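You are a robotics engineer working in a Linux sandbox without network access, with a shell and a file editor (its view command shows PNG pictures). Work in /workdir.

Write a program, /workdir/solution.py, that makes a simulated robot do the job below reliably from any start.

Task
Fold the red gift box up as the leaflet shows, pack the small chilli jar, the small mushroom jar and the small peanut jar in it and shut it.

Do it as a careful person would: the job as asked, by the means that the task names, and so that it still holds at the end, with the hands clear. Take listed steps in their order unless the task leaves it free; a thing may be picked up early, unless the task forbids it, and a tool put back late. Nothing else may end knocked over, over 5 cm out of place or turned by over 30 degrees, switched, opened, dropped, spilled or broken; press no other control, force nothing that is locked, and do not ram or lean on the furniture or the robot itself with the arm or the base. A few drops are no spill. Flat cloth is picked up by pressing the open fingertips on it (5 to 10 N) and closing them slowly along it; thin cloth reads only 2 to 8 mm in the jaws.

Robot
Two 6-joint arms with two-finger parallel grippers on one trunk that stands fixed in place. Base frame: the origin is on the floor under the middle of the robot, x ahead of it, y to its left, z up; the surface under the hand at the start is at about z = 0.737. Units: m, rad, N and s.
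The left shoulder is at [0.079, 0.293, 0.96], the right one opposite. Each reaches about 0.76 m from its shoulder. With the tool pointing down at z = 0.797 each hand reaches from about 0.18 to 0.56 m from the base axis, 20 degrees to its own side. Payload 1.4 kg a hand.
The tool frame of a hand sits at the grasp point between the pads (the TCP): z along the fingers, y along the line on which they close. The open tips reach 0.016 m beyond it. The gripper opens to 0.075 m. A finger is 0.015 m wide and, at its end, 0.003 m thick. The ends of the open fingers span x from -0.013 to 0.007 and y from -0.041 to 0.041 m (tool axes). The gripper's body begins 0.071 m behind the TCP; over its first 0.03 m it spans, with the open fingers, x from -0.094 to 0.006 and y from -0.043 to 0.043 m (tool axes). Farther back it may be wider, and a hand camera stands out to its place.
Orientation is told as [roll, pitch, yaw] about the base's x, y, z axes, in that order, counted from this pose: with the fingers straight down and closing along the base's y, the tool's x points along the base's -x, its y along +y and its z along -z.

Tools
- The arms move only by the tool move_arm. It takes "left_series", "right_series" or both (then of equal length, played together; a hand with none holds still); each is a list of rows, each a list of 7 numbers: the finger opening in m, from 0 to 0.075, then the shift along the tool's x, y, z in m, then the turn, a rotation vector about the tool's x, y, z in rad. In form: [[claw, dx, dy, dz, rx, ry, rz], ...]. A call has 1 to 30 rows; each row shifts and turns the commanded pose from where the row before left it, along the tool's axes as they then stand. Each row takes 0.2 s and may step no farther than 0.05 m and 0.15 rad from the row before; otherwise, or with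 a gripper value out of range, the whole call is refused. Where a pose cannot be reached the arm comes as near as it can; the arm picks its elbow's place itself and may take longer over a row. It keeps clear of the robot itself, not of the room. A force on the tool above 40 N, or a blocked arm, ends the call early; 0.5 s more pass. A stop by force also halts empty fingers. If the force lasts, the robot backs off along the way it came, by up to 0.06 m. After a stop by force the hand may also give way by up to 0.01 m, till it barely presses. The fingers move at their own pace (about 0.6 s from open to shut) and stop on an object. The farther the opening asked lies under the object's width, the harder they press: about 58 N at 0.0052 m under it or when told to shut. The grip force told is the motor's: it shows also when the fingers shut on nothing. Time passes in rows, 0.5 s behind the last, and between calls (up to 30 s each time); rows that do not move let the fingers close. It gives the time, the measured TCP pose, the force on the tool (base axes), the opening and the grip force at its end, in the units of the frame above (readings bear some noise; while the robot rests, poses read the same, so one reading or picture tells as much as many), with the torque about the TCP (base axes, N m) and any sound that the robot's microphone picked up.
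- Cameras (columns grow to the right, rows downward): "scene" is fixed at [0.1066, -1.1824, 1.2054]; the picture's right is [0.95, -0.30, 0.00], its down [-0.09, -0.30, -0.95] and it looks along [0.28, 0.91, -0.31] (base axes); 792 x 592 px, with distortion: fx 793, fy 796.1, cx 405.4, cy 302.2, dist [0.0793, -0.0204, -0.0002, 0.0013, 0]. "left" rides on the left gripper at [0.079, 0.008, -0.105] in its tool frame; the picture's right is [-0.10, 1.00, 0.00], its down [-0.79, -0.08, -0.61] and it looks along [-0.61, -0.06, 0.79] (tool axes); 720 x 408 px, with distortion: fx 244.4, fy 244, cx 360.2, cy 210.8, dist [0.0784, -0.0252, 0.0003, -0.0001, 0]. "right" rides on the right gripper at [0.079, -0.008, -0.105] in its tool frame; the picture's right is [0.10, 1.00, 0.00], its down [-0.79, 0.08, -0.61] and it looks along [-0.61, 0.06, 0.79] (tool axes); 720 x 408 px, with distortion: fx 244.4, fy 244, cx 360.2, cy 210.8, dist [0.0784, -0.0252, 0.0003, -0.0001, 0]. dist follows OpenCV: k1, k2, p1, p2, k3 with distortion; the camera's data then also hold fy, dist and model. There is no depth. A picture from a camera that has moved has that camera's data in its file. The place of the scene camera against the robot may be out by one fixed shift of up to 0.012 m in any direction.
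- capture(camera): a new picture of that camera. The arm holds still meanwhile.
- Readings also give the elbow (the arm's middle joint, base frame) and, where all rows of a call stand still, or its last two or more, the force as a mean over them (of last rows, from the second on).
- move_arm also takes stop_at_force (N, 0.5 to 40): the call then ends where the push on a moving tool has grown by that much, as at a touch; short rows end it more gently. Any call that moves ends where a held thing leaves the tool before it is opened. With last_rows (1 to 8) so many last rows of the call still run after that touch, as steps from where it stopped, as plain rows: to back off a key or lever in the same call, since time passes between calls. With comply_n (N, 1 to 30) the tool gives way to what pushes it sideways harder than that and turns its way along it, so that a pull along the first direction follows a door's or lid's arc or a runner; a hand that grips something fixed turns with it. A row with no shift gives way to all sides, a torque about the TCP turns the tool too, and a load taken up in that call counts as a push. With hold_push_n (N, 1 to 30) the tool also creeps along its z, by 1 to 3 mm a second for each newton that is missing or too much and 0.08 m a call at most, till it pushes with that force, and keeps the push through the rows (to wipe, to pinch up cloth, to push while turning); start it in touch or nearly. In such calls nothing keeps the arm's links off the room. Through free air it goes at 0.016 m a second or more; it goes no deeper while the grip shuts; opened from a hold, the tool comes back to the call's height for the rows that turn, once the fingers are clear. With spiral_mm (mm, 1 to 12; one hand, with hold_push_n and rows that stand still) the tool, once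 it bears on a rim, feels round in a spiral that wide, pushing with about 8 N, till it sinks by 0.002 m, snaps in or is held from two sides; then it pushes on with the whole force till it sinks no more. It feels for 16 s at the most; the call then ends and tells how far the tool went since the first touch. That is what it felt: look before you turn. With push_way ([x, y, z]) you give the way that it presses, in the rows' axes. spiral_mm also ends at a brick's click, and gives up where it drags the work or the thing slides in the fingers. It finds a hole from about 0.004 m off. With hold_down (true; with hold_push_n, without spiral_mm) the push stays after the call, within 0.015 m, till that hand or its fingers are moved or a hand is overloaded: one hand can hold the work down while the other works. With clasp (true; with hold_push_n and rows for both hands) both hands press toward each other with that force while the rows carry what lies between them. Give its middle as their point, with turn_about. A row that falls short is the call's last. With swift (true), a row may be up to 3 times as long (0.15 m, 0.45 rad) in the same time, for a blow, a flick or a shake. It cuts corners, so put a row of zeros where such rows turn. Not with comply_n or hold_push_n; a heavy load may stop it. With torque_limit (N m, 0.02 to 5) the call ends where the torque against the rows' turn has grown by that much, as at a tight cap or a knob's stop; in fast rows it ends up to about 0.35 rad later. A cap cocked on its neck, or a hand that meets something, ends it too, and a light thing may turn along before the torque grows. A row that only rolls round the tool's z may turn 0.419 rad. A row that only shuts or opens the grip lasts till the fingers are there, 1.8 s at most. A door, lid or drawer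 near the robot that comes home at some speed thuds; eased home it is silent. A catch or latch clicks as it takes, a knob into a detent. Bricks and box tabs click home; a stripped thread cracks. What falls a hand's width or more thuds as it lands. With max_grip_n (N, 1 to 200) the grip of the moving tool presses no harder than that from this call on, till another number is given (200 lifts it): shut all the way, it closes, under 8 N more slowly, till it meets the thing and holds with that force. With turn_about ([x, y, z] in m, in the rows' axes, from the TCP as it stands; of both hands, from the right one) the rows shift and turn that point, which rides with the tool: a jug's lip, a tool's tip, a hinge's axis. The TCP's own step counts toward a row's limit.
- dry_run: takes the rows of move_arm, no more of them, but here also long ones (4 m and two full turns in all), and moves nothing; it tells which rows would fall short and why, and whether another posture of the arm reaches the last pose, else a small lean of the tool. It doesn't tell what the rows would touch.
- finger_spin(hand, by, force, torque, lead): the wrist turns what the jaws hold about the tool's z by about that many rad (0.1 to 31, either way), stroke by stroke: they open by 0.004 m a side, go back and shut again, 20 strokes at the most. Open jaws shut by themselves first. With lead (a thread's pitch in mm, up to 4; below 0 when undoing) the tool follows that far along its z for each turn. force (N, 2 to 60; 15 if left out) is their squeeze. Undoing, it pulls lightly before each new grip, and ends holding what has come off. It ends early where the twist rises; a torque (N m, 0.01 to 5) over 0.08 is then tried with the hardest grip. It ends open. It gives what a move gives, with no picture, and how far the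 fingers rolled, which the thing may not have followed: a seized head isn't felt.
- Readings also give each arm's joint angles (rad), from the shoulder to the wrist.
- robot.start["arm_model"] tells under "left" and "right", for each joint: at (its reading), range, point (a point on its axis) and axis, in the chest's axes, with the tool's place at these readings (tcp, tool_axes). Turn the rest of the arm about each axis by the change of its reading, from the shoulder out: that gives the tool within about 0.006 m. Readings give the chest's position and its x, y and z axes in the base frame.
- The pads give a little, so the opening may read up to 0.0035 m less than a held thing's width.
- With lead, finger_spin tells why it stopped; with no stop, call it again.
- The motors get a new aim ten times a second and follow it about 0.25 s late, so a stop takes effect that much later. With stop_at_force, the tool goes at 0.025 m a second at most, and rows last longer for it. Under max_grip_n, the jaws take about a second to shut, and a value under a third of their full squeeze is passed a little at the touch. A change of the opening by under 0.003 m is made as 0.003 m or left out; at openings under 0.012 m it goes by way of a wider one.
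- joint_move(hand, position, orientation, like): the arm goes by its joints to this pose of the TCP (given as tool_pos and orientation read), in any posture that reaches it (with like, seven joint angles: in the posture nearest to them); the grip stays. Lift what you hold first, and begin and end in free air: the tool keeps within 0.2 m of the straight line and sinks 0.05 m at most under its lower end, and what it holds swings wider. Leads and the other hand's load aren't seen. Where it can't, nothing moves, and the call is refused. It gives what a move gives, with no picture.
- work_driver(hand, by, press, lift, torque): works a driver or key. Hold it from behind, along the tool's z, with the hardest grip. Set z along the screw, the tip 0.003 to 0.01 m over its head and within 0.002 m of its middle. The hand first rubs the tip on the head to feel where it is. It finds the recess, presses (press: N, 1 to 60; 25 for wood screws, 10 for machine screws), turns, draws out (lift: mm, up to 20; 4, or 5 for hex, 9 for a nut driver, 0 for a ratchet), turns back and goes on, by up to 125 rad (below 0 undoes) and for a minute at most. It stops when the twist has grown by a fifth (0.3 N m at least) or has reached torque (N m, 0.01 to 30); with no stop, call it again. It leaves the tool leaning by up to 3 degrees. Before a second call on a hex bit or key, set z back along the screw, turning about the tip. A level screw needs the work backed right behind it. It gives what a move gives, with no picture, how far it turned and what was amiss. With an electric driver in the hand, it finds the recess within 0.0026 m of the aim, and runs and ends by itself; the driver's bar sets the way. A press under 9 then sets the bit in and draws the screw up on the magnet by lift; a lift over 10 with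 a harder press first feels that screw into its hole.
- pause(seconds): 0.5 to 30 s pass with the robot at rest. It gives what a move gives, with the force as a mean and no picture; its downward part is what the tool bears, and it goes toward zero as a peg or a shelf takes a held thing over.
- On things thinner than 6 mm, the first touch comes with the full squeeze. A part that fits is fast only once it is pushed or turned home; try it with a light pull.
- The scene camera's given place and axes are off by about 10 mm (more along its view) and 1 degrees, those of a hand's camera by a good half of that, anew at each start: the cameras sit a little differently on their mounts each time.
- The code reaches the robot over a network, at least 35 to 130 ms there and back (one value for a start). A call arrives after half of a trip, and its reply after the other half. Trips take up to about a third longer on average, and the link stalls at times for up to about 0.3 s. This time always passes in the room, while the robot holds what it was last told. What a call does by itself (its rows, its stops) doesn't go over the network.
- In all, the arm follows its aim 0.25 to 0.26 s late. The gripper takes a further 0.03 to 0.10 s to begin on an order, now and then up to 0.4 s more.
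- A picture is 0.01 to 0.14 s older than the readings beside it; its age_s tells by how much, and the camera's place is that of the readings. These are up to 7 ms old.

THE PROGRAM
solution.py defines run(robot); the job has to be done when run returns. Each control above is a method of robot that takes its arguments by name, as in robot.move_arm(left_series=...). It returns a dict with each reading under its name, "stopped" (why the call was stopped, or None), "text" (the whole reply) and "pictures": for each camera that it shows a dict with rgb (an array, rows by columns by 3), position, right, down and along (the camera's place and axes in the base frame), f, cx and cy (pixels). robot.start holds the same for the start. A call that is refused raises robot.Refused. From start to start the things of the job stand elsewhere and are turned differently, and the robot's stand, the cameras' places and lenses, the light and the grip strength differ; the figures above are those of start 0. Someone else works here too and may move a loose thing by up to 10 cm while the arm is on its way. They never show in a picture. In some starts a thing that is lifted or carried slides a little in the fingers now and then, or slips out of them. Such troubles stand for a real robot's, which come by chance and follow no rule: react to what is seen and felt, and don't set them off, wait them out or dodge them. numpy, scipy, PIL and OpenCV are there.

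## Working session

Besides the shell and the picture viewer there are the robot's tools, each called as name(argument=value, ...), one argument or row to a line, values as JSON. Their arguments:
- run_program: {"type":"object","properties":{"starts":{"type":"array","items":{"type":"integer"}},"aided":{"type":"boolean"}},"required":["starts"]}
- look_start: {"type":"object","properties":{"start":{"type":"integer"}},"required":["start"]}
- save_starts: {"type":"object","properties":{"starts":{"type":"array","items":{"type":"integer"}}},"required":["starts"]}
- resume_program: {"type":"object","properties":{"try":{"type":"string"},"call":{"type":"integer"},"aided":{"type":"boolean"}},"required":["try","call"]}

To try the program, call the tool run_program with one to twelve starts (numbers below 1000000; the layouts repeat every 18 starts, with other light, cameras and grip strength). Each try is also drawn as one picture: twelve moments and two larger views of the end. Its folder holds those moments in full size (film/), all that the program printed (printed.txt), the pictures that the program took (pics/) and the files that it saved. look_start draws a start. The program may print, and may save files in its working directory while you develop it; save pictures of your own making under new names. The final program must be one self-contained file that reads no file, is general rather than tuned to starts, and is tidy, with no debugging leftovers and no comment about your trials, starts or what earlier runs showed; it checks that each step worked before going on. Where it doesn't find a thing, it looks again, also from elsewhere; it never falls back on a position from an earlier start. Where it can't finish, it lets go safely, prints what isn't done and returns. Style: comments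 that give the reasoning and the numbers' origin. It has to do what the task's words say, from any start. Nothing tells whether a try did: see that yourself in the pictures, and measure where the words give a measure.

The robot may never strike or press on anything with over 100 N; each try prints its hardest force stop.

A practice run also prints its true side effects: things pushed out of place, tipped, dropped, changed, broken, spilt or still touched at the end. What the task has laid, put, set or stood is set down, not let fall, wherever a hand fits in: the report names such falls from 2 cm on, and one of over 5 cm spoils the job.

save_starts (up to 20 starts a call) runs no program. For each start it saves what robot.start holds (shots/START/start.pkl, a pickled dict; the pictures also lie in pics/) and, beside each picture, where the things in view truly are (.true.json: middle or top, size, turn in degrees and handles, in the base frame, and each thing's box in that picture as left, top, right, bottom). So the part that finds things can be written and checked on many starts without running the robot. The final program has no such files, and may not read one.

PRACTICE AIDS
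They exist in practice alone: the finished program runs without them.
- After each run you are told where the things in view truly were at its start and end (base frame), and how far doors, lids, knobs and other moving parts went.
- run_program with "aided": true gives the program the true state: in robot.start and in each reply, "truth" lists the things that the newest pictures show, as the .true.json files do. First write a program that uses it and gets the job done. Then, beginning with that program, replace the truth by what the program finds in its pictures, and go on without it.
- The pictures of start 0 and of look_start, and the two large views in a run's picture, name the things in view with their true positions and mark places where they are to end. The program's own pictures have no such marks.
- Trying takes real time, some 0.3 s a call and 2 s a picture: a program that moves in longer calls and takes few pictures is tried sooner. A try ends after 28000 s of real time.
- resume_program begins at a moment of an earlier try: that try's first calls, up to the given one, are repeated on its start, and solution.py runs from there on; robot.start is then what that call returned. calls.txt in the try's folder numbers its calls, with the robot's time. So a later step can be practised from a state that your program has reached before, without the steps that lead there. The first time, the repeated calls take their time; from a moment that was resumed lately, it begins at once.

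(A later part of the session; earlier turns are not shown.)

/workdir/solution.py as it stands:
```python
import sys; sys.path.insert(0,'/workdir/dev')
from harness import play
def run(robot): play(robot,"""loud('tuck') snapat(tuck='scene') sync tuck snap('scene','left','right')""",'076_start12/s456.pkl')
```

```bash
cd /workdir && ls && wc -l src/*.py dev/*.py
```

```text
chk.sh
dev
go.sh
old
out
pics
runs
shots
solution.py
src
start0
    59 src/a_base.py
   302 src/b_arm.py
   157 src/c_box.py
   181 src/d_see.py
   170 src/d_track.py
   155 src/e_bench.py
   192 src/e_steps.py
   139 src/f_jars.py
   334 src/g_tray.py
    49 dev/chk.py
    25 dev/common.py
    60 dev/fit0.py
    21 dev/fit1.py
    32 dev/fit2.py
    31 dev/fit3.py
    38 dev/fit4.py
    17 dev/fit5.py
    21 dev/geo.py
   125 dev/harness.py
    29 dev/kin.py
    73 dev/lib0.py
    92 dev/off.py
    16 dev/sheet.py
    19 dev/t.py
    13 dev/t2.py
    22 dev/t_cal.py
    12 dev/t_jar.py
    19 dev/t_lay.py
    18 dev/t_trk.py
    12 dev/v.py
    17 dev/x.py
  2450 total
```

```bash
cd /workdir && cat go.sh chk.sh && cat src/a_base.py src/b_arm.py
```

```text
#!/bin/bash
# go.sh "steps" [state]
cat > /workdir/solution.py <<F
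import sys; sys.path.insert(0,'/workdir/dev')
from harness import play
def run(robot): play(robot,"""$1""",${2:+"'$2'"})
F
#!/bin/bash
python3 /workdir/dev/off.py "$@" | sed -E 's/ [LR]:[lr](fe|be|ow|wt|iw)\/f[-+0-9]*=-?[0-9]+//g' | grep -E '=|FAIL'
"""Folds the red gift box as its leaflet shows, packs the three jars and shuts the lid.

Lengths are in mm, forces in N and the angles of creases and of the hand in degrees; only the
calls to the robot use m and rad.
"""
from collections import Counter
from copy import deepcopy
from dataclasses import dataclass, field, replace
from functools import cached_property, partial
from itertools import product

import cv2
import numpy as np
from scipy.ndimage import map_coordinates
from scipy.optimize import least_squares
from scipy.spatial.transform import Rotation

X, Y, Z = np.eye(3)
MIRROR = np.diag([1.0, -1.0, 1.0])
DOWN = np.diag([-1.0, 1.0, -1.0])  # the tool's axes at roll = pitch = yaw = 0
TABLE_GUESS = 740.0  # the table lies within about 10 mm of this; the cameras give the rest


class Failed(Exception):
    """A step could not be done; the text says which."""


def vec(*values):
    return np.array(values, float)


def unit(v):
    return v / np.maximum(np.linalg.norm(v, axis=-1, keepdims=True), 1e-9)


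def turn(rotation_vector):
    return cv2.Rodrigues(np.asarray(rotation_vector, float))[0]


def turn_vector(matrix):
    return Rotation.from_matrix(matrix).as_rotvec()


def about(axis, degrees):
    return turn(axis * np.radians(degrees))


def sin(degrees):
    return np.sin(np.radians(degrees))


def cos(degrees):
    return np.cos(np.radians(degrees))


def hand(ahead=0.0, left=0.0, spin=0.0, yaw=0.0):
    """Tool axes: the hand is spun about its fingers, these are swung from straight down toward
    +y (left) and then toward +x (ahead), and the whole is turned about the vertical."""
    return about(Z, yaw) @ about(Y, -ahead) @ about(X, left) @ about(Z, spin) @ DOWN
from a_base import *
# ------------------------------------------------------------------------------------------
# The arms
# ------------------------------------------------------------------------------------------

OPEN = 75.0
TIP = vec(1, 0, 16)  # the middle of the shut fingers' ends, in the tool frame
PALM = vec(6, 0, -63)  # the edge of the gripper's body between the fingers, on the camera's side
CAMERA, WRIST = vec(88, 0, -117), vec(-45, 0, -190)
STAND_EDGE = 150, 895  # x and z of the upper front edge of the plate that carries the arms
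JOINTS = [0, 1, 3, 4, 5, 6]  # of the seven angles that are told, the third never moves
# Measured by pressing on the table and comparing the joints' aims, readings and torques.
GIVE = vec(10, 5, 12, 12, 14, 10) / 100  # the links yield this much more than the motors read
STIFFNESS = vec(80, 80, 80, 10, 10, 10) * 1e3 / (1 + GIVE)  # N mm / rad
FRICTION = vec(300, 800, 500, 200, 100, 60)  # N mm
# The elbow and the wrist sag under the hand's weight by this many rad per mm that the hand
# stands out from them; the motors' readings do not show it, the hand's camera does.
SAG = vec(0, 0.7, 2.2, 7.0, 0, 0) * 1e-5
# How far an arm may differ from its readings at a start (one standard deviation): joint zeros,
# then shift and turn of the arm's foot, then shift and turn of the camera on its mount.
ERROR_SIZES = np.r_[[0.015] * 3, [0.05] * 3, [8] * 3, [0.008] * 3, [5] * 3, [0.01] * 3]


@dataclass
class Aim:
    """Where a point of the tool is to be, and with what force it is to bear on the work."""
    at: np.ndarray
    axes: np.ndarray
    grip: float = 0.0
    point: np.ndarray = field(default_factory=lambda: TIP)
    load: np.ndarray = field(default_factory=lambda: np.zeros(3))  # expected; the place counts
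    press: np.ndarray = None  # kept; along it the tool goes wherever the work lets it
    folds: dict = field(default_factory=dict)  # the angles to which it bends creases

    def moved(self, shift, **changes):
        return replace(self, at=self.at + shift, **changes)

    def backed(self, distance, **changes):
        """Drawn back along the fingers."""
        return self.moved(-distance * self.axes[:, 2], **changes)

    def world(self, points):
        return self.at + (np.asarray(points) - self.point) @ self.axes.T


class Arm:
    """One arm's geometry, its errors as the cameras found them, and what it was last told."""

    def __init__(self, start, name):
        self.name = name
        self.side = 1 if name == 'left' else -1
        model = start['arm_model'][name]
        chest, origin = np.array(start['chest axes']).T, np.array(start['chest position'])
        self.zero = np.array(model['at'])[JOINTS]
        self.limits = np.array(model['range'])[JOINTS].T
        self.points = (np.array(model['point'])[JOINTS] @ chest.T + origin) * 1e3
        self.axes = unit(np.array(model['axis'])[JOINTS] @ chest.T)
        self.tcp = (chest @ model['tcp'] + origin) * 1e3
        self.tool = Rotation.from_matrix(chest @ np.array(model['tool_axes']).T).as_matrix()
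        self.errors = np.zeros(len(ERROR_SIZES))
        self.told = self.zero
        self.read(start)
        self.grip = self.width
        self.forget_aim()
        place, axes = self.chain(self.q)[:2]
        centre, view = camera_of(start['pictures'][name])
        self.mount = axes.T @ (centre - place), axes.T @ view

    def read(self, reply):
        """Takes the joint angles from the tool's pose, which is told with more digits."""
        place = np.array(reply[self.name + '_tool_pos']) * 1e3
        axes = Rotation.from_euler('xyz', reply[self.name + '_orientation']).as_matrix() @ DOWN
        seed = np.array(reply[self.name + '_joint angles'])[JOINTS]
        self.motors = self.invert(self.chain, place, axes, seed, margin=-0.2)[0]
        self.q = self.motors - GIVE * (self.told - self.motors)
        self.width = reply[self.name + '_gripper_width'] * 1e3

    def forget_aim(self):
        self.told = self.goal = self.q = self.motors
        self.trim = np.zeros(6)
        place, axes = self.pose(self.q)[:2]
        self.aim = Aim(place + axes @ TIP, axes, self.grip)

    def chain(self, q):
        """The tool's place and axes and the joints' points and axes, as the robot reckons."""
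        axes, shift = np.eye(3), np.zeros(3)
        points, lines = np.empty((2, 6, 3))
        for i in range(6):
            points[i], lines[i] = axes @ self.points[i] + shift, axes @ self.axes[i]
            axes = axes @ turn(self.axes[i] * (q[i] - self.zero[i]))
            shift = points[i] - axes @ self.points[i]
        return axes @ self.tcp + shift, axes @ self.tool, points, lines

    def pose(self, q, errors=None):
        """The same as chain, but where the tool truly is at these readings."""
        errors = self.errors if errors is None else errors
        place, axes, points, lines = self.chain(q)
        lever = place + axes @ vec(-40, 0, -90) - points  # to the middle of the hand
        sag = SAG * (lines[:, 1] * lever[:, 0] - lines[:, 0] * lever[:, 1])
        place, axes, points, lines = self.chain(q + errors[:6] + sag)
        tilt, foot = turn(errors[9:12]), self.points[0]
        return (foot + errors[6:9] + tilt @ (place - foot), tilt @ axes,
                points + errors[6:9], lines)

    def invert(self, forward, place, axes, q, margin=0.02):
        """Joint angles for a pose, and by how many mm they miss it (1 rad counts as 200 mm)."""
        for _ in range(40):
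            now, now_axes, points, lines = forward(q)
            miss = np.r_[place - now, 200 * turn_vector(axes @ now_axes.T)]
            if np.linalg.norm(miss) < 0.05:
                break
            jacobian = np.vstack([np.cross(lines, now - points).T, 200 * lines.T])
            step = jacobian.T @ np.linalg.solve(jacobian @ jacobian.T + 10 * np.eye(6), miss)
            step *= min(1, 0.4 / np.abs(step).max())
            q = np.clip(q + step, self.limits[0] + margin, self.limits[1] - margin)
        return q, np.linalg.norm(miss)

    def solve(self, aim, seed=None):
        seed = self.zero if seed is None else seed
        return self.invert(self.pose, aim.at - aim.axes @ aim.point, aim.axes, seed)

    def reaches(self, *aims):
        """Whether it can take these poses, with its camera and wrist clear of its own stand."""
        for aim in aims:
            for (x, _, z), radius in zip(aim.world([CAMERA, WRIST]), (20, 45)):
                if np.hypot(max(x - STAND_EDGE[0], 0), max(z - STAND_EDGE[1], 0)) < radius + 25:
                    return False
            q, miss = self.solve(aim)
            if miss > 1 or np.any(np.abs(q - self.limits) < 0.07):
                return False
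        return True

    def where(self, point=None):
        place, axes = self.pose(self.q)[:2]
        return place + axes @ (self.aim.point if point is None else point)

    def levers(self, q, point):
        """Each joint's torque for each newton along x, y and z at a point of the tool."""
        place, axes, points, lines = self.pose(q)
        return np.cross(lines, place + axes @ point - points)

    def force_of(self, stretch):
        """The force at the aimed point that best explains a stretch of the soft joints."""
        levers = self.levers(self.q, self.aim.point) / FRICTION[:, None]
        return np.linalg.lstsq(levers, stretch * STIFFNESS / FRICTION, rcond=None)[0]

    def force(self):
        """What the tool now exerts, to within the joints' friction: 1 N across, 3 N upright."""
        return self.force_of(self.told - self.q)

    def stretch(self, force):
        return self.levers(self.goal, self.aim.point) @ force / STIFFNESS

    def plan(self, aim, step, straight):
        """Joint aims, one for each row, from the last aim to this one.

        The wrist gives way by 7 mm for each newton, so the joints are aimed beyond their goal
        by as much as the force will push them back."""
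        first, before, lead = self.goal, self.aim, self.told - self.goal
        goal, miss = self.solve(aim, first if straight else None)
        if miss > 12:
            raise Failed(f'the {self.name} hand does not reach {np.round(aim.at)}')
        self.goal, self.aim = goal, aim
        new_lead = self.trim + self.stretch(aim.load + (0 if aim.press is None else aim.press))
        origin = before.at + before.axes @ (aim.point - before.point)
        swing = turn_vector(aim.axes @ before.axes.T)
        count = int(max(np.linalg.norm(aim.at - origin) / step,
                        np.abs(goal + new_lead - self.told).max() / 0.12)) + 1
        path, q = [], first
        for share in np.arange(1, count) / count:
            if straight:
                q = self.solve(replace(aim, at=origin + share * (aim.at - origin),
                                       axes=turn(share * swing) @ before.axes), q)[0]
            else:
                q = first + share * (goal - first)
            path.append(q + lead + share * (new_lead - lead))
        path = np.clip(path + [goal + new_lead], self.limits[0] + 0.01, self.limits[1] - 0.01)
        self.told = path[-1]
        return [(q, aim.grip) for q in path]

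    def learn(self, most):
        """Adds what the arm fell short by to its later aims, up to a force of `most`."""
        goal, aim = self.goal, self.aim
        if aim.press is not None:
            way = unit(aim.press)
            goal = self.solve(aim.moved(way * (way @ (self.where() - aim.at))), goal)[0]
        self.trim = self.trim + 0.8 * (goal - self.q)
        if aim.press is not None:
            self.trim -= self.stretch(way * (way @ self.force_of(self.trim)))
        self.trim *= min(1, most / (np.linalg.norm(self.force_of(self.trim)) + 1e-9))
        self.trim = np.clip(self.trim, -0.25, 0.25)

    def miss(self):
        off = self.where() - self.aim.at
        if self.aim.press is not None:
            off -= unit(self.aim.press) * (unit(self.aim.press) @ off)
        return np.linalg.norm(off)


def camera_of(picture):
    axes = np.array([picture['right'], picture['down'], picture['along']]).T
    return np.array(picture['position']) * 1e3, Rotation.from_matrix(axes).as_matrix()


def rows_along(paths, wait):
    """The rows of move_arm that lead each arm along its list of (joint aims, opening)."""
    rows = {arm: [] for arm in paths}
    for i in range(1, max(map(len, paths.values())) + wait):
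        legs = {}
        for arm, path in paths.items():
            (q0, _), (q1, grip) = path[min(i - 1, len(path) - 1)], path[min(i, len(path) - 1)]
            (p0, axes0), (p1, axes1) = arm.chain(q0)[:2], arm.chain(q1)[:2]
            legs[arm] = grip, axes0.T @ (p1 - p0), turn_vector(axes0.T @ axes1)
        # A row may step 50 mm and 0.15 rad.
        parts = int(max(max(np.linalg.norm(shift) / 49, np.linalg.norm(swing) / 0.148)
                        for _, shift, swing in legs.values())) + 1
        for arm, (grip, shift, swing) in legs.items():
            for k in range(parts):
                own = turn(swing * k / parts).T @ shift / parts
                rows[arm].append(np.r_[grip / 1e3, own / 1e3, swing / parts].tolist())
    return rows


class Rig:
    """Moves the two arms."""

    def __init__(self, robot):
        self.robot = robot
        self.left, self.right = self.arms = [Arm(robot.start, name) for name in ('left', 'right')]
        self.heard = ''

    def move(self, aims, step=30.0, straight=True, wait=0, **options):
        """Takes each arm in `aims` through its aim or list of aims, `step` mm to the row."""
        paths = {arm: [(arm.told, arm.grip)] for arm in aims}
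        before = {arm: (arm.told, arm.goal, arm.aim) for arm in aims}
        try:
            for arm, wanted in aims.items():
                for aim in wanted if isinstance(wanted, list) else [wanted]:
                    paths[arm] += arm.plan(aim, step, straight)
        except Failed:
            for arm in aims:
                arm.told, arm.goal, arm.aim = before[arm]
            raise
        carrying = any(arm.width > 35 and arm.grip == arm.aim.grip == 0 for arm in aims)
        if not self.play(rows_along(paths, wait), options):
            if carrying:
                raise Failed('a jar slipped out of the fingers')
            # Card that gives way between the fingers ends a call; the move goes on from there.
            self.aim_anew()
            self.play(rows_along({arm: [(arm.told, arm.aim.grip)] for arm in aims}, 3 + wait), {})

    def aim_anew(self):
        """A stop makes the robot forget both hands' aims, from which all rows count. This tells
        it them again, outright."""
        for arm in self.arms:
            place, axes = arm.chain(arm.told)[:2]
            reply = self.robot.joint_move(
                hand=arm.name, position=(place / 1e3).tolist(), like=np.insert(arm.told, 2, 0).tolist(),
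                orientation=Rotation.from_matrix(axes @ DOWN).as_euler('xyz').tolist())
            arm.read(reply)

    def play(self, rows, options):
        """Returns False if the call ended because something left the fingers."""
        for first in range(0, len(next(iter(rows.values()))), 30):
            series = {arm.name + '_series': own[first:first + 30] for arm, own in rows.items()}
            reply = self.robot.move_arm(**series, **options)
            for arm in self.arms:
                arm.read(reply)
            for arm in rows:
                arm.grip = series[arm.name + '_series'][-1][0] * 1e3
            lines = reply['text'].split('\n')
            self.heard += ' '.join(line for line in lines if 'sound' in line or 'heard' in line)
            why = reply['stopped'] or ' '.join(line for line in lines if 'out of reach' in line)
            if 'left the tool' in why:
                return False
            if why:
                raise Failed('a move ended early: ' + why)
        return True

    def settle(self, *arms, within=1.0, most=6.0, tries=4):
        """Corrects the arms till they are at their aims; returns the largest miss that is left."""
        for _ in range(tries):
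            off = [arm for arm in arms if arm.miss() > within]
            if not off:
                break
            for arm in off:
                arm.learn(most)
            self.move({arm: arm.aim for arm in off})
        return max(arm.miss() for arm in arms)

    def follow(self, paths, most=6.0, step=12.0):
        """Leads the arms from aim to aim, and makes up at each for what the last fell short."""
        for aims in zip(*paths.values()):
            self.move(dict(zip(paths, aims)), step)
            for arm in paths:
                arm.learn(most)

    def fly(self, aims, straight=False):
        """A quick move through free air, where earlier corrections no longer apply."""
        for arm in aims:
            arm.trim = np.zeros(6)
        self.move(aims, 45.0, straight)
```

```bash
cd /workdir && cat src/c_box.py src/d_see.py
```

```text
from b_arm import *
# ------------------------------------------------------------------------------------------
# The box. Its frame: the origin on the table under the middle of the floor, x toward the lid,
# y to the left. All sizes are measured on rectified hand-camera pictures of the flat blank.
# ------------------------------------------------------------------------------------------

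CARD = 3.0  # thickness; the creases lie halfway up


@dataclass
class Panel:
    parent: str
    way: np.ndarray  # from its crease outward, in the flat blank
    crease: float  # how far along `way` the crease lies
    corners: np.ndarray  # of its outline in the flat blank, from the crease round to the crease

    @cached_property
    def hinge(self):
        return self.way * self.crease + Z * CARD / 2, np.cross(self.way, Z)

    @property
    def moment(self):
        """A crease yields at about 1 N mm for each mm of its length."""
        return np.linalg.norm(self.corners[0] - self.corners[-1])


def make_panels():
    def both(half):
        return half + [(x, -y) for x, y in reversed(half)]

    panels = {
        'front wall': (None, -X, 61.5, both([(-61.5, 99.8), (-126.4, 99.8), (-126.4, 11),
                                             (-118, 7), (-115.5, 2)])),
        'back wall': (None, X, 61.5, both([(61.5, 99.8), (126.5, 99.8)])),
        'lid': ('back wall', X, 126.5, both([(126.5, 92.3), (246.4, 92.3)])),
        'flap': ('lid', X, 246.4, both([(246.4, 87.4), (286, 87.4), (294, 84.8), (302, 77),
                                        (304.7, 68)])),
    }
    for name, side in (('left', 1), ('right', -1)):
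        ear = [(63.5, 99.8), (64, 154), (68, 157.8), (108.9, 157.8), (122.4, 132.5), (124.4, 99.8)]
        for part, parent, crease, corners in (
                ('front ear', 'front wall', 99.8, [(-x, y) for x, y in ear]),
                ('back ear', 'back wall', 99.8, ear),
                ('outer wall', None, 103.3, [(-62.5, 103.3), (-62.5, 168.2), (62.5, 168.2),
                                             (62.5, 103.3)]),
                ('wall top', name + ' outer wall', 168.2, [(-58.9, 168.2), (-58.7, 175.1),
                                                           (58.7, 175.1), (58.9, 168.2)]),
                ('inner wall', name + ' wall top', 175.1, [(-58.7, 175.1), (-56, 238.7),
                                                           (56, 238.7), (58.7, 175.1)]),
                ('lid wing', 'lid', 92.3, [(129, 92.3), (132.8, 107), (141.2, 119.3),
                                           (156.8, 133.7), (179.8, 148), (220.3, 148),
                                           (239.7, 92.3)])):
            panels[f'{name} {part}'] = parent, side * Y, crease, [(x, side * y) for x, y in corners]
    return {name: Panel(*panel[:3], np.array(panel[3], float)) for name, panel in panels.items()}


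PANELS = make_panels()
FLOOR = np.array([(-61.5, -103.3), (-61.5, 103.3), (61.5, 103.3), (61.5, -103.3)])


class Box:
    """Where the box stands and how far each crease is folded."""

    def __init__(self, x, y, z, yaw):
        self.origin, self.yaw = vec(x, y, z), yaw
        self.angles = dict.fromkeys(PANELS, 0.0)
        self.locked = set()  # the creases that can no longer move

    @property
    def axes(self):
        return about(Z, self.yaw)

    def world(self, points):
        return self.origin + np.asarray(points, float) @ self.axes.T

    def own(self, points):
        return (points - self.origin) @ self.axes

    def frames(self, angles=()):
        """The turn and shift that take each panel from the flat blank to where it is in the box."""
        angles, frames = {**self.angles, **dict(angles)}, {None: (np.eye(3), np.zeros(3))}
        for name, panel in PANELS.items():
            axes, shift = frames[panel.parent]
            pivot, line = panel.hinge
            own = axes @ about(line, angles[name])
            frames[name] = own, (axes - own) @ pivot + shift
        return frames

    def folded(self, name, angles=()):
        return self.frames(angles)[name]

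    def aim(self, at, axes, grip=0.0, point=TIP, load=(0, 0, 0), press=None, mirror=False,
            folds=()):
        """An aim given in the box's frame; mirrored, it is the same for the other side."""
        flip = MIRROR if mirror else np.eye(3)
        frame = self.axes @ flip
        return Aim(self.origin + frame @ at, frame @ axes @ flip, grip, flip @ point, frame @ load,
                   None if press is None else frame @ press, swapped(dict(folds), mirror))


def swapped(angles, mirror=True):
    """The same angles for the creases on the other side."""
    other = {'left': 'right', 'right': 'left'} if mirror else {}
    return {' '.join(other.get(word, word) for word in name.split()): angle
            for name, angle in angles.items()}


def inside(corners, points, margin=0.0):
    """Which of the 2D points lie in the convex hull of the corners, grown by the margin."""
    hull = cv2.convexHull(corners.astype(np.float32))[:, 0]
    along = unit(np.roll(hull, -1, 0) - hull)
    outward = np.c_[along[:, 1], -along[:, 0]]
    return (points @ outward.T - (hull * outward).sum(1)).max(-1) < margin


def edge_points(corners, spacing=5.0):
    """Points along an open outline, clear of its corners, and the outward normals there."""
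    points, normals = [], []
    for a, b in zip(corners[:-1], corners[1:]):
        length = np.linalg.norm(b - a)
        if length < 12:
            continue
        along = (b - a) / length
        normal = vec(along[1], -along[0])
        normal *= np.sign(normal @ (a - corners.mean(0)))
        for distance in np.linspace(3, length - 3, int(length / spacing)):
            points.append(a + along * distance)
            normals.append(normal)
    return np.reshape(points, (-1, 2)), np.reshape(normals, (-1, 2))


def blank_outline():
    """Points on the upper edge of the flat blank, where it borders on the table."""
    points, normals = map(np.vstack, zip(*[edge_points(p.corners) for p in PANELS.values()]))
    free = ~np.any([inside(p.corners, points + 5 * normals, 1.0) for p in PANELS.values()], 0)
    on_tab = (np.abs(points[:, 1]) > 238) & (np.abs(np.abs(points[:, 0]) - 32) < 14)
    free &= ~on_tab
    return (np.c_[points[free], np.full(free.sum(), CARD)],
            np.c_[normals[free], np.zeros(free.sum())])


OUTLINE, OUTLINE_NORMALS = blank_outline()


def finger(side, grip):
    """The middle of one open finger's end; `side` is the sign of the tool's y."""
    return TIP + side * (grip / 2 + 1.5) * Y


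def against(box, name, spot, angles, axes, grip=0.0, side=0, gap=0.0, load=0.0, mirror=False):
    """The aim at which a fingertip touches a panel's outer face when the creases stand at
    `angles`. `spot` is the place on the flat blank, `side` the finger, or 0 for both shut."""
    own, shift = box.folded(name, {**swapped(box.angles, mirror), **angles})
    normal = own[:, 2]
    reach = np.abs(normal @ axes) @ (6, 1.5 if side else 3, 0)  # half the fingertip's size
    return box.aim(own @ vec(*spot, 0) + shift - (reach + gap) * normal, axes, grip,
                   finger(side, grip), load * normal, mirror=mirror, folds=angles)
from c_box import *
# ------------------------------------------------------------------------------------------
# Seeing the flat blank, and finding the arms' errors by it
# ------------------------------------------------------------------------------------------


class View:
    """A picture with the place that it was taken from."""

    def __init__(self, picture, arm=None):
        self.rgb, self.arm = picture['rgb'], arm
        self.focal, self.middle = vec(picture['f'], picture['fy']), vec(picture['cx'], picture['cy'])
        self.distortion = picture['dist']
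        self.q = arm.q if arm else None
        self.camera = self.camera_with(arm.errors) if arm else camera_of(picture)

    @cached_property
    def colours(self):
        """The picture as shares of the table's colour, which takes out the light's own."""
        rgb = cv2.GaussianBlur(self.rgb.astype(np.float32), (0, 0), 0.8)
        pale = (rgb.min(-1) > 0.55 * rgb.max(-1)) & (rgb[..., 1] > 0.6 * np.percentile(rgb[..., 1], 90))
        return rgb / (np.median(rgb[pale], 0) if pale.any() else 160)

    def mount_with(self, errors):
        return self.arm.mount[0] + errors[12:15], turn(errors[15:18]) @ self.arm.mount[1]

    def camera_with(self, errors):
        place, axes = self.arm.pose(self.q, errors)[:2]
        centre, view = self.mount_with(errors)
        return place + axes @ centre, axes @ view

    def project(self, points, camera=None):
        """The points' pixels, and which of them lie in the picture."""
        centre, axes = camera or self.camera
        own = (points - centre) @ axes
        x, y = (own[..., i] / np.maximum(own[..., 2], 1.0) for i in (0, 1))
        k1, k2, p1, p2, k3 = self.distortion
        square = np.minimum(x * x + y * y, 2.8)  # farther out the lens model folds back
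        gain = 1 + square * (k1 + square * (k2 + square * k3))
        pixels = np.stack([x * gain + 2 * p1 * x * y + p2 * (square + 2 * x * x),
                           y * gain + 2 * p2 * x * y + p1 * (square + 2 * y * y)], -1)
        pixels = pixels * self.focal + self.middle
        within = np.all((pixels > 4) & (pixels < np.array(self.rgb.shape[1::-1]) - 5), -1)
        return pixels, within & (own[..., 2] > 20) & (square < 2.8)


def sample(image, pixels):
    return map_coordinates(image, [pixels[..., 1], pixels[..., 0]], order=1, mode='nearest')


def redness(rgb):
    """Above 0.4 on the card under any light, below 0.2 on the table and the fingers."""
    rgb = cv2.GaussianBlur(rgb.astype(np.float32), (0, 0), 0.8)
    return (rgb[..., 0] - rgb[..., 1]) / (rgb[..., 0] + 15)


def search_blank(view, table):
    """The rough place of the flat blank: its shape is slid and turned over the picture as seen
    from above. Dark pixels are the robot's, and count neither for nor against."""
    cell, reach = 8.0, 42
    xs, ys = np.arange(-250, 950, cell), np.arange(-700, 700, cell)
    ground = np.stack(np.broadcast_arrays(xs[None], ys[:, None], table + CARD), -1)
    pixels, within = view.project(ground)
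    red = sample(redness(view.rgb), pixels) > 0.35
    bright = sample(view.rgb[..., 1], pixels) > 90
    votes = (within * (1.0 * red - (bright & ~red))).astype(np.float32)
    best = (-np.inf,)
    for yaw in range(-60, 61, 4):
        shape = np.zeros((2 * reach + 1,) * 2, np.float32)
        for corners in [FLOOR] + [panel.corners for panel in PANELS.values()]:
            cells = corners @ about(Z, yaw)[:2, :2].T / cell + reach
            cv2.fillPoly(shape, [np.round(cells).astype(np.int32)], 1.0)
        shape = 2 * shape - cv2.dilate(shape, np.ones((5, 5)))
        _, score, _, (i, j) = cv2.minMaxLoc(cv2.matchTemplate(votes, shape, cv2.TM_CCORR))
        best = max(best, (score, xs[i + reach], ys[j + reach], yaw))
    return Box(best[1], best[2], table, best[3])


def sight_blank(view, box):
    """Fits the blank's outline to the picture's edges, beginning where `box` lies.

    Returns the camera's place and axes in the box's frame with the weights that say how well
    they are known, or None if the outline does not fit."""
    centre, axes = box.own(view.camera[0]), box.axes.T @ view.camera[1]
    rgb = cv2.GaussianBlur(view.rgb.astype(np.float32), (0, 0), 0.8)
    red, green = rgb[..., 0] - rgb[..., 1], rgb[..., 1]
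    along = np.cross(OUTLINE_NORMALS, Z)
    for reach in (24, 16, 10, 6, 4, 3, 3):  # pixels to either side of the outline
        pixels, found = view.project(OUTLINE, (centre, axes))
        normals = unit(view.project(OUTLINE + along, (centre, axes))[0] - pixels)[:, ::-1] * (1, -1)
        offsets = np.arange(-reach - 5, reach + 5.1, 0.5)
        lines = pixels[:, None] + normals[:, None] * offsets[:, None]
        reds, greens = sample(red, lines), sample(green, lines)
        # An edge of the blank is a drop in red with the bright table beyond it.
        drop = ((reds[:, 8:-12] - reds[:, 12:-8]) * (greens[:, 20:] > 80)
                * (reds[:, 20:] < 0.45 * reds[:, :-20]))
        peak, index = drop[:, 1:-1].argmax(1) + 1, np.arange(len(drop))
        a, b, c = (drop[index, peak + k] for k in (-1, 0, 1))
        found &= b > 25
        fine = np.clip(0.25 * (a - c) / np.minimum(a - 2 * b + c, -1e-6), -0.5, 0.5)
        edges = pixels + normals * (offsets[peak + 10] + fine)[:, None]

        def misses(change):
            camera = centre + change[:3], turn(change[3:]) @ axes
            return ((edges - view.project(OUTLINE, camera)[0]) * normals).sum(1) * found

        for width in (reach, reach / 5, reach / 5, reach / 5):
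            miss = misses(np.zeros(6))
            jacobian = np.stack([(miss - misses(d)) / 1e-4 for d in np.eye(6) * 1e-4], 1)
            weighted = jacobian.T / (1 + (miss / width) ** 2)
            known = weighted @ jacobian + np.diag([20.0 ** -2] * 3 + [0.1 ** -2] * 3)
            change = np.linalg.solve(known, weighted @ miss)
            centre, axes = centre + change[:3], turn(change[3:]) @ axes
    good = found & (np.abs(miss) < 1.0)
    if good.sum() < 70 or good.sum() < 0.8 * found.sum():
        return None
    # The joints' play adds 0.5 mm and 1.5 mrad to what the picture leaves open.
    spread = np.linalg.inv(known) + np.diag([0.5] * 3 + [0.0015] * 3) ** 2
    return centre, axes, np.linalg.cholesky(np.linalg.inv(spread)).T


def fingertip_pixels(views):
    """The ends of the open fingers: they stay dark in the red channel while all else changes."""
    (left, top), zoom = np.round(views[0].middle - (110, 60)).astype(int), 4
    patch = np.percentile([view.rgb[top:top + 90, left:left + 220, 0] for view in views], 75, 0)
    patch = cv2.resize(patch.astype(np.float32), None, fx=zoom, fy=zoom,
                       interpolation=cv2.INTER_CUBIC)
    tips = []
    for first in (0, 110 * zoom):
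        half = patch[:, first:first + 110 * zoom]
        dark = half < np.percentile(half, [3, 60]).mean()
        _, labels, stats, _ = cv2.connectedComponentsWithStats(dark.astype(np.uint8))
        rows, columns = np.nonzero(labels == 1 + stats[1:, cv2.CC_STAT_AREA].argmax())
        end = rows < rows.min() + 10
        tips.append((vec(columns[end].mean() + first, rows[end].mean()) + 0.5) / zoom - 0.5)
    return np.array(tips) + (left, top)


# The points of the open fingers that fingertip_pixels marks, in the tool frame.
FINGERTIPS = np.array([(5.7, -39.1, 13.6), (5.7, 39.1, 13.6)])


def calibrate(arms, rounds):
    """Finds the arms' errors, the table's height and the blank's place in each round of
    sightings. A round is a list of (view, sighting), taken while the blank lay still.

    Returns the blank of the last round and that round's worst misfit, in standard deviations."""
    tips = {}
    for arm in arms:
        views = [view for sights in rounds for view, _ in sights if view.arm is arm]
        tips[arm] = views[0], fingertip_pixels(views)
    count = len(ERROR_SIZES)
    guess = [arm.errors / ERROR_SIZES for arm in arms] + [[TABLE_GUESS]]
    for (view, (centre, axes, _)), *_ in rounds:
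        frame = view.camera[1] @ axes.T
        guess.append([*(view.camera[0] - frame @ centre)[:2],
                      np.degrees(np.arctan2(frame[1, 0], frame[0, 0]))])

    def unpack(values):
        errors = dict(zip(arms, values[:2 * count].reshape(2, count) * ERROR_SIZES))
        places = values[2 * count + 1:].reshape(-1, 3)
        return errors, [Box(x, y, values[2 * count], yaw) for x, y, yaw in places]

    def misfits(values):
        errors, boxes = unpack(values)
        parts = [values[:2 * count]]
        for arm, (view, pixels) in tips.items():
            off = view.project(FINGERTIPS, view.mount_with(errors[arm]))[0] - pixels
            parts.append(off.ravel() / 0.3)
        for box, sights in zip(boxes, rounds):
            for view, (centre, axes, weights) in sights:
                place, frame = view.camera_with(errors[view.arm])
                parts.append(weights @ np.r_[centre - box.own(place),
                                             turn_vector(axes @ frame.T @ box.axes)])
        return np.concatenate(parts)

    fit = least_squares(misfits, np.concatenate(guess), max_nfev=5)
    errors, boxes = unpack(fit.x)
    for arm in arms:
        arm.errors = errors[arm]
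    return boxes[-1], np.abs(fit.fun[-6 * len(rounds[-1]):]).max()
```

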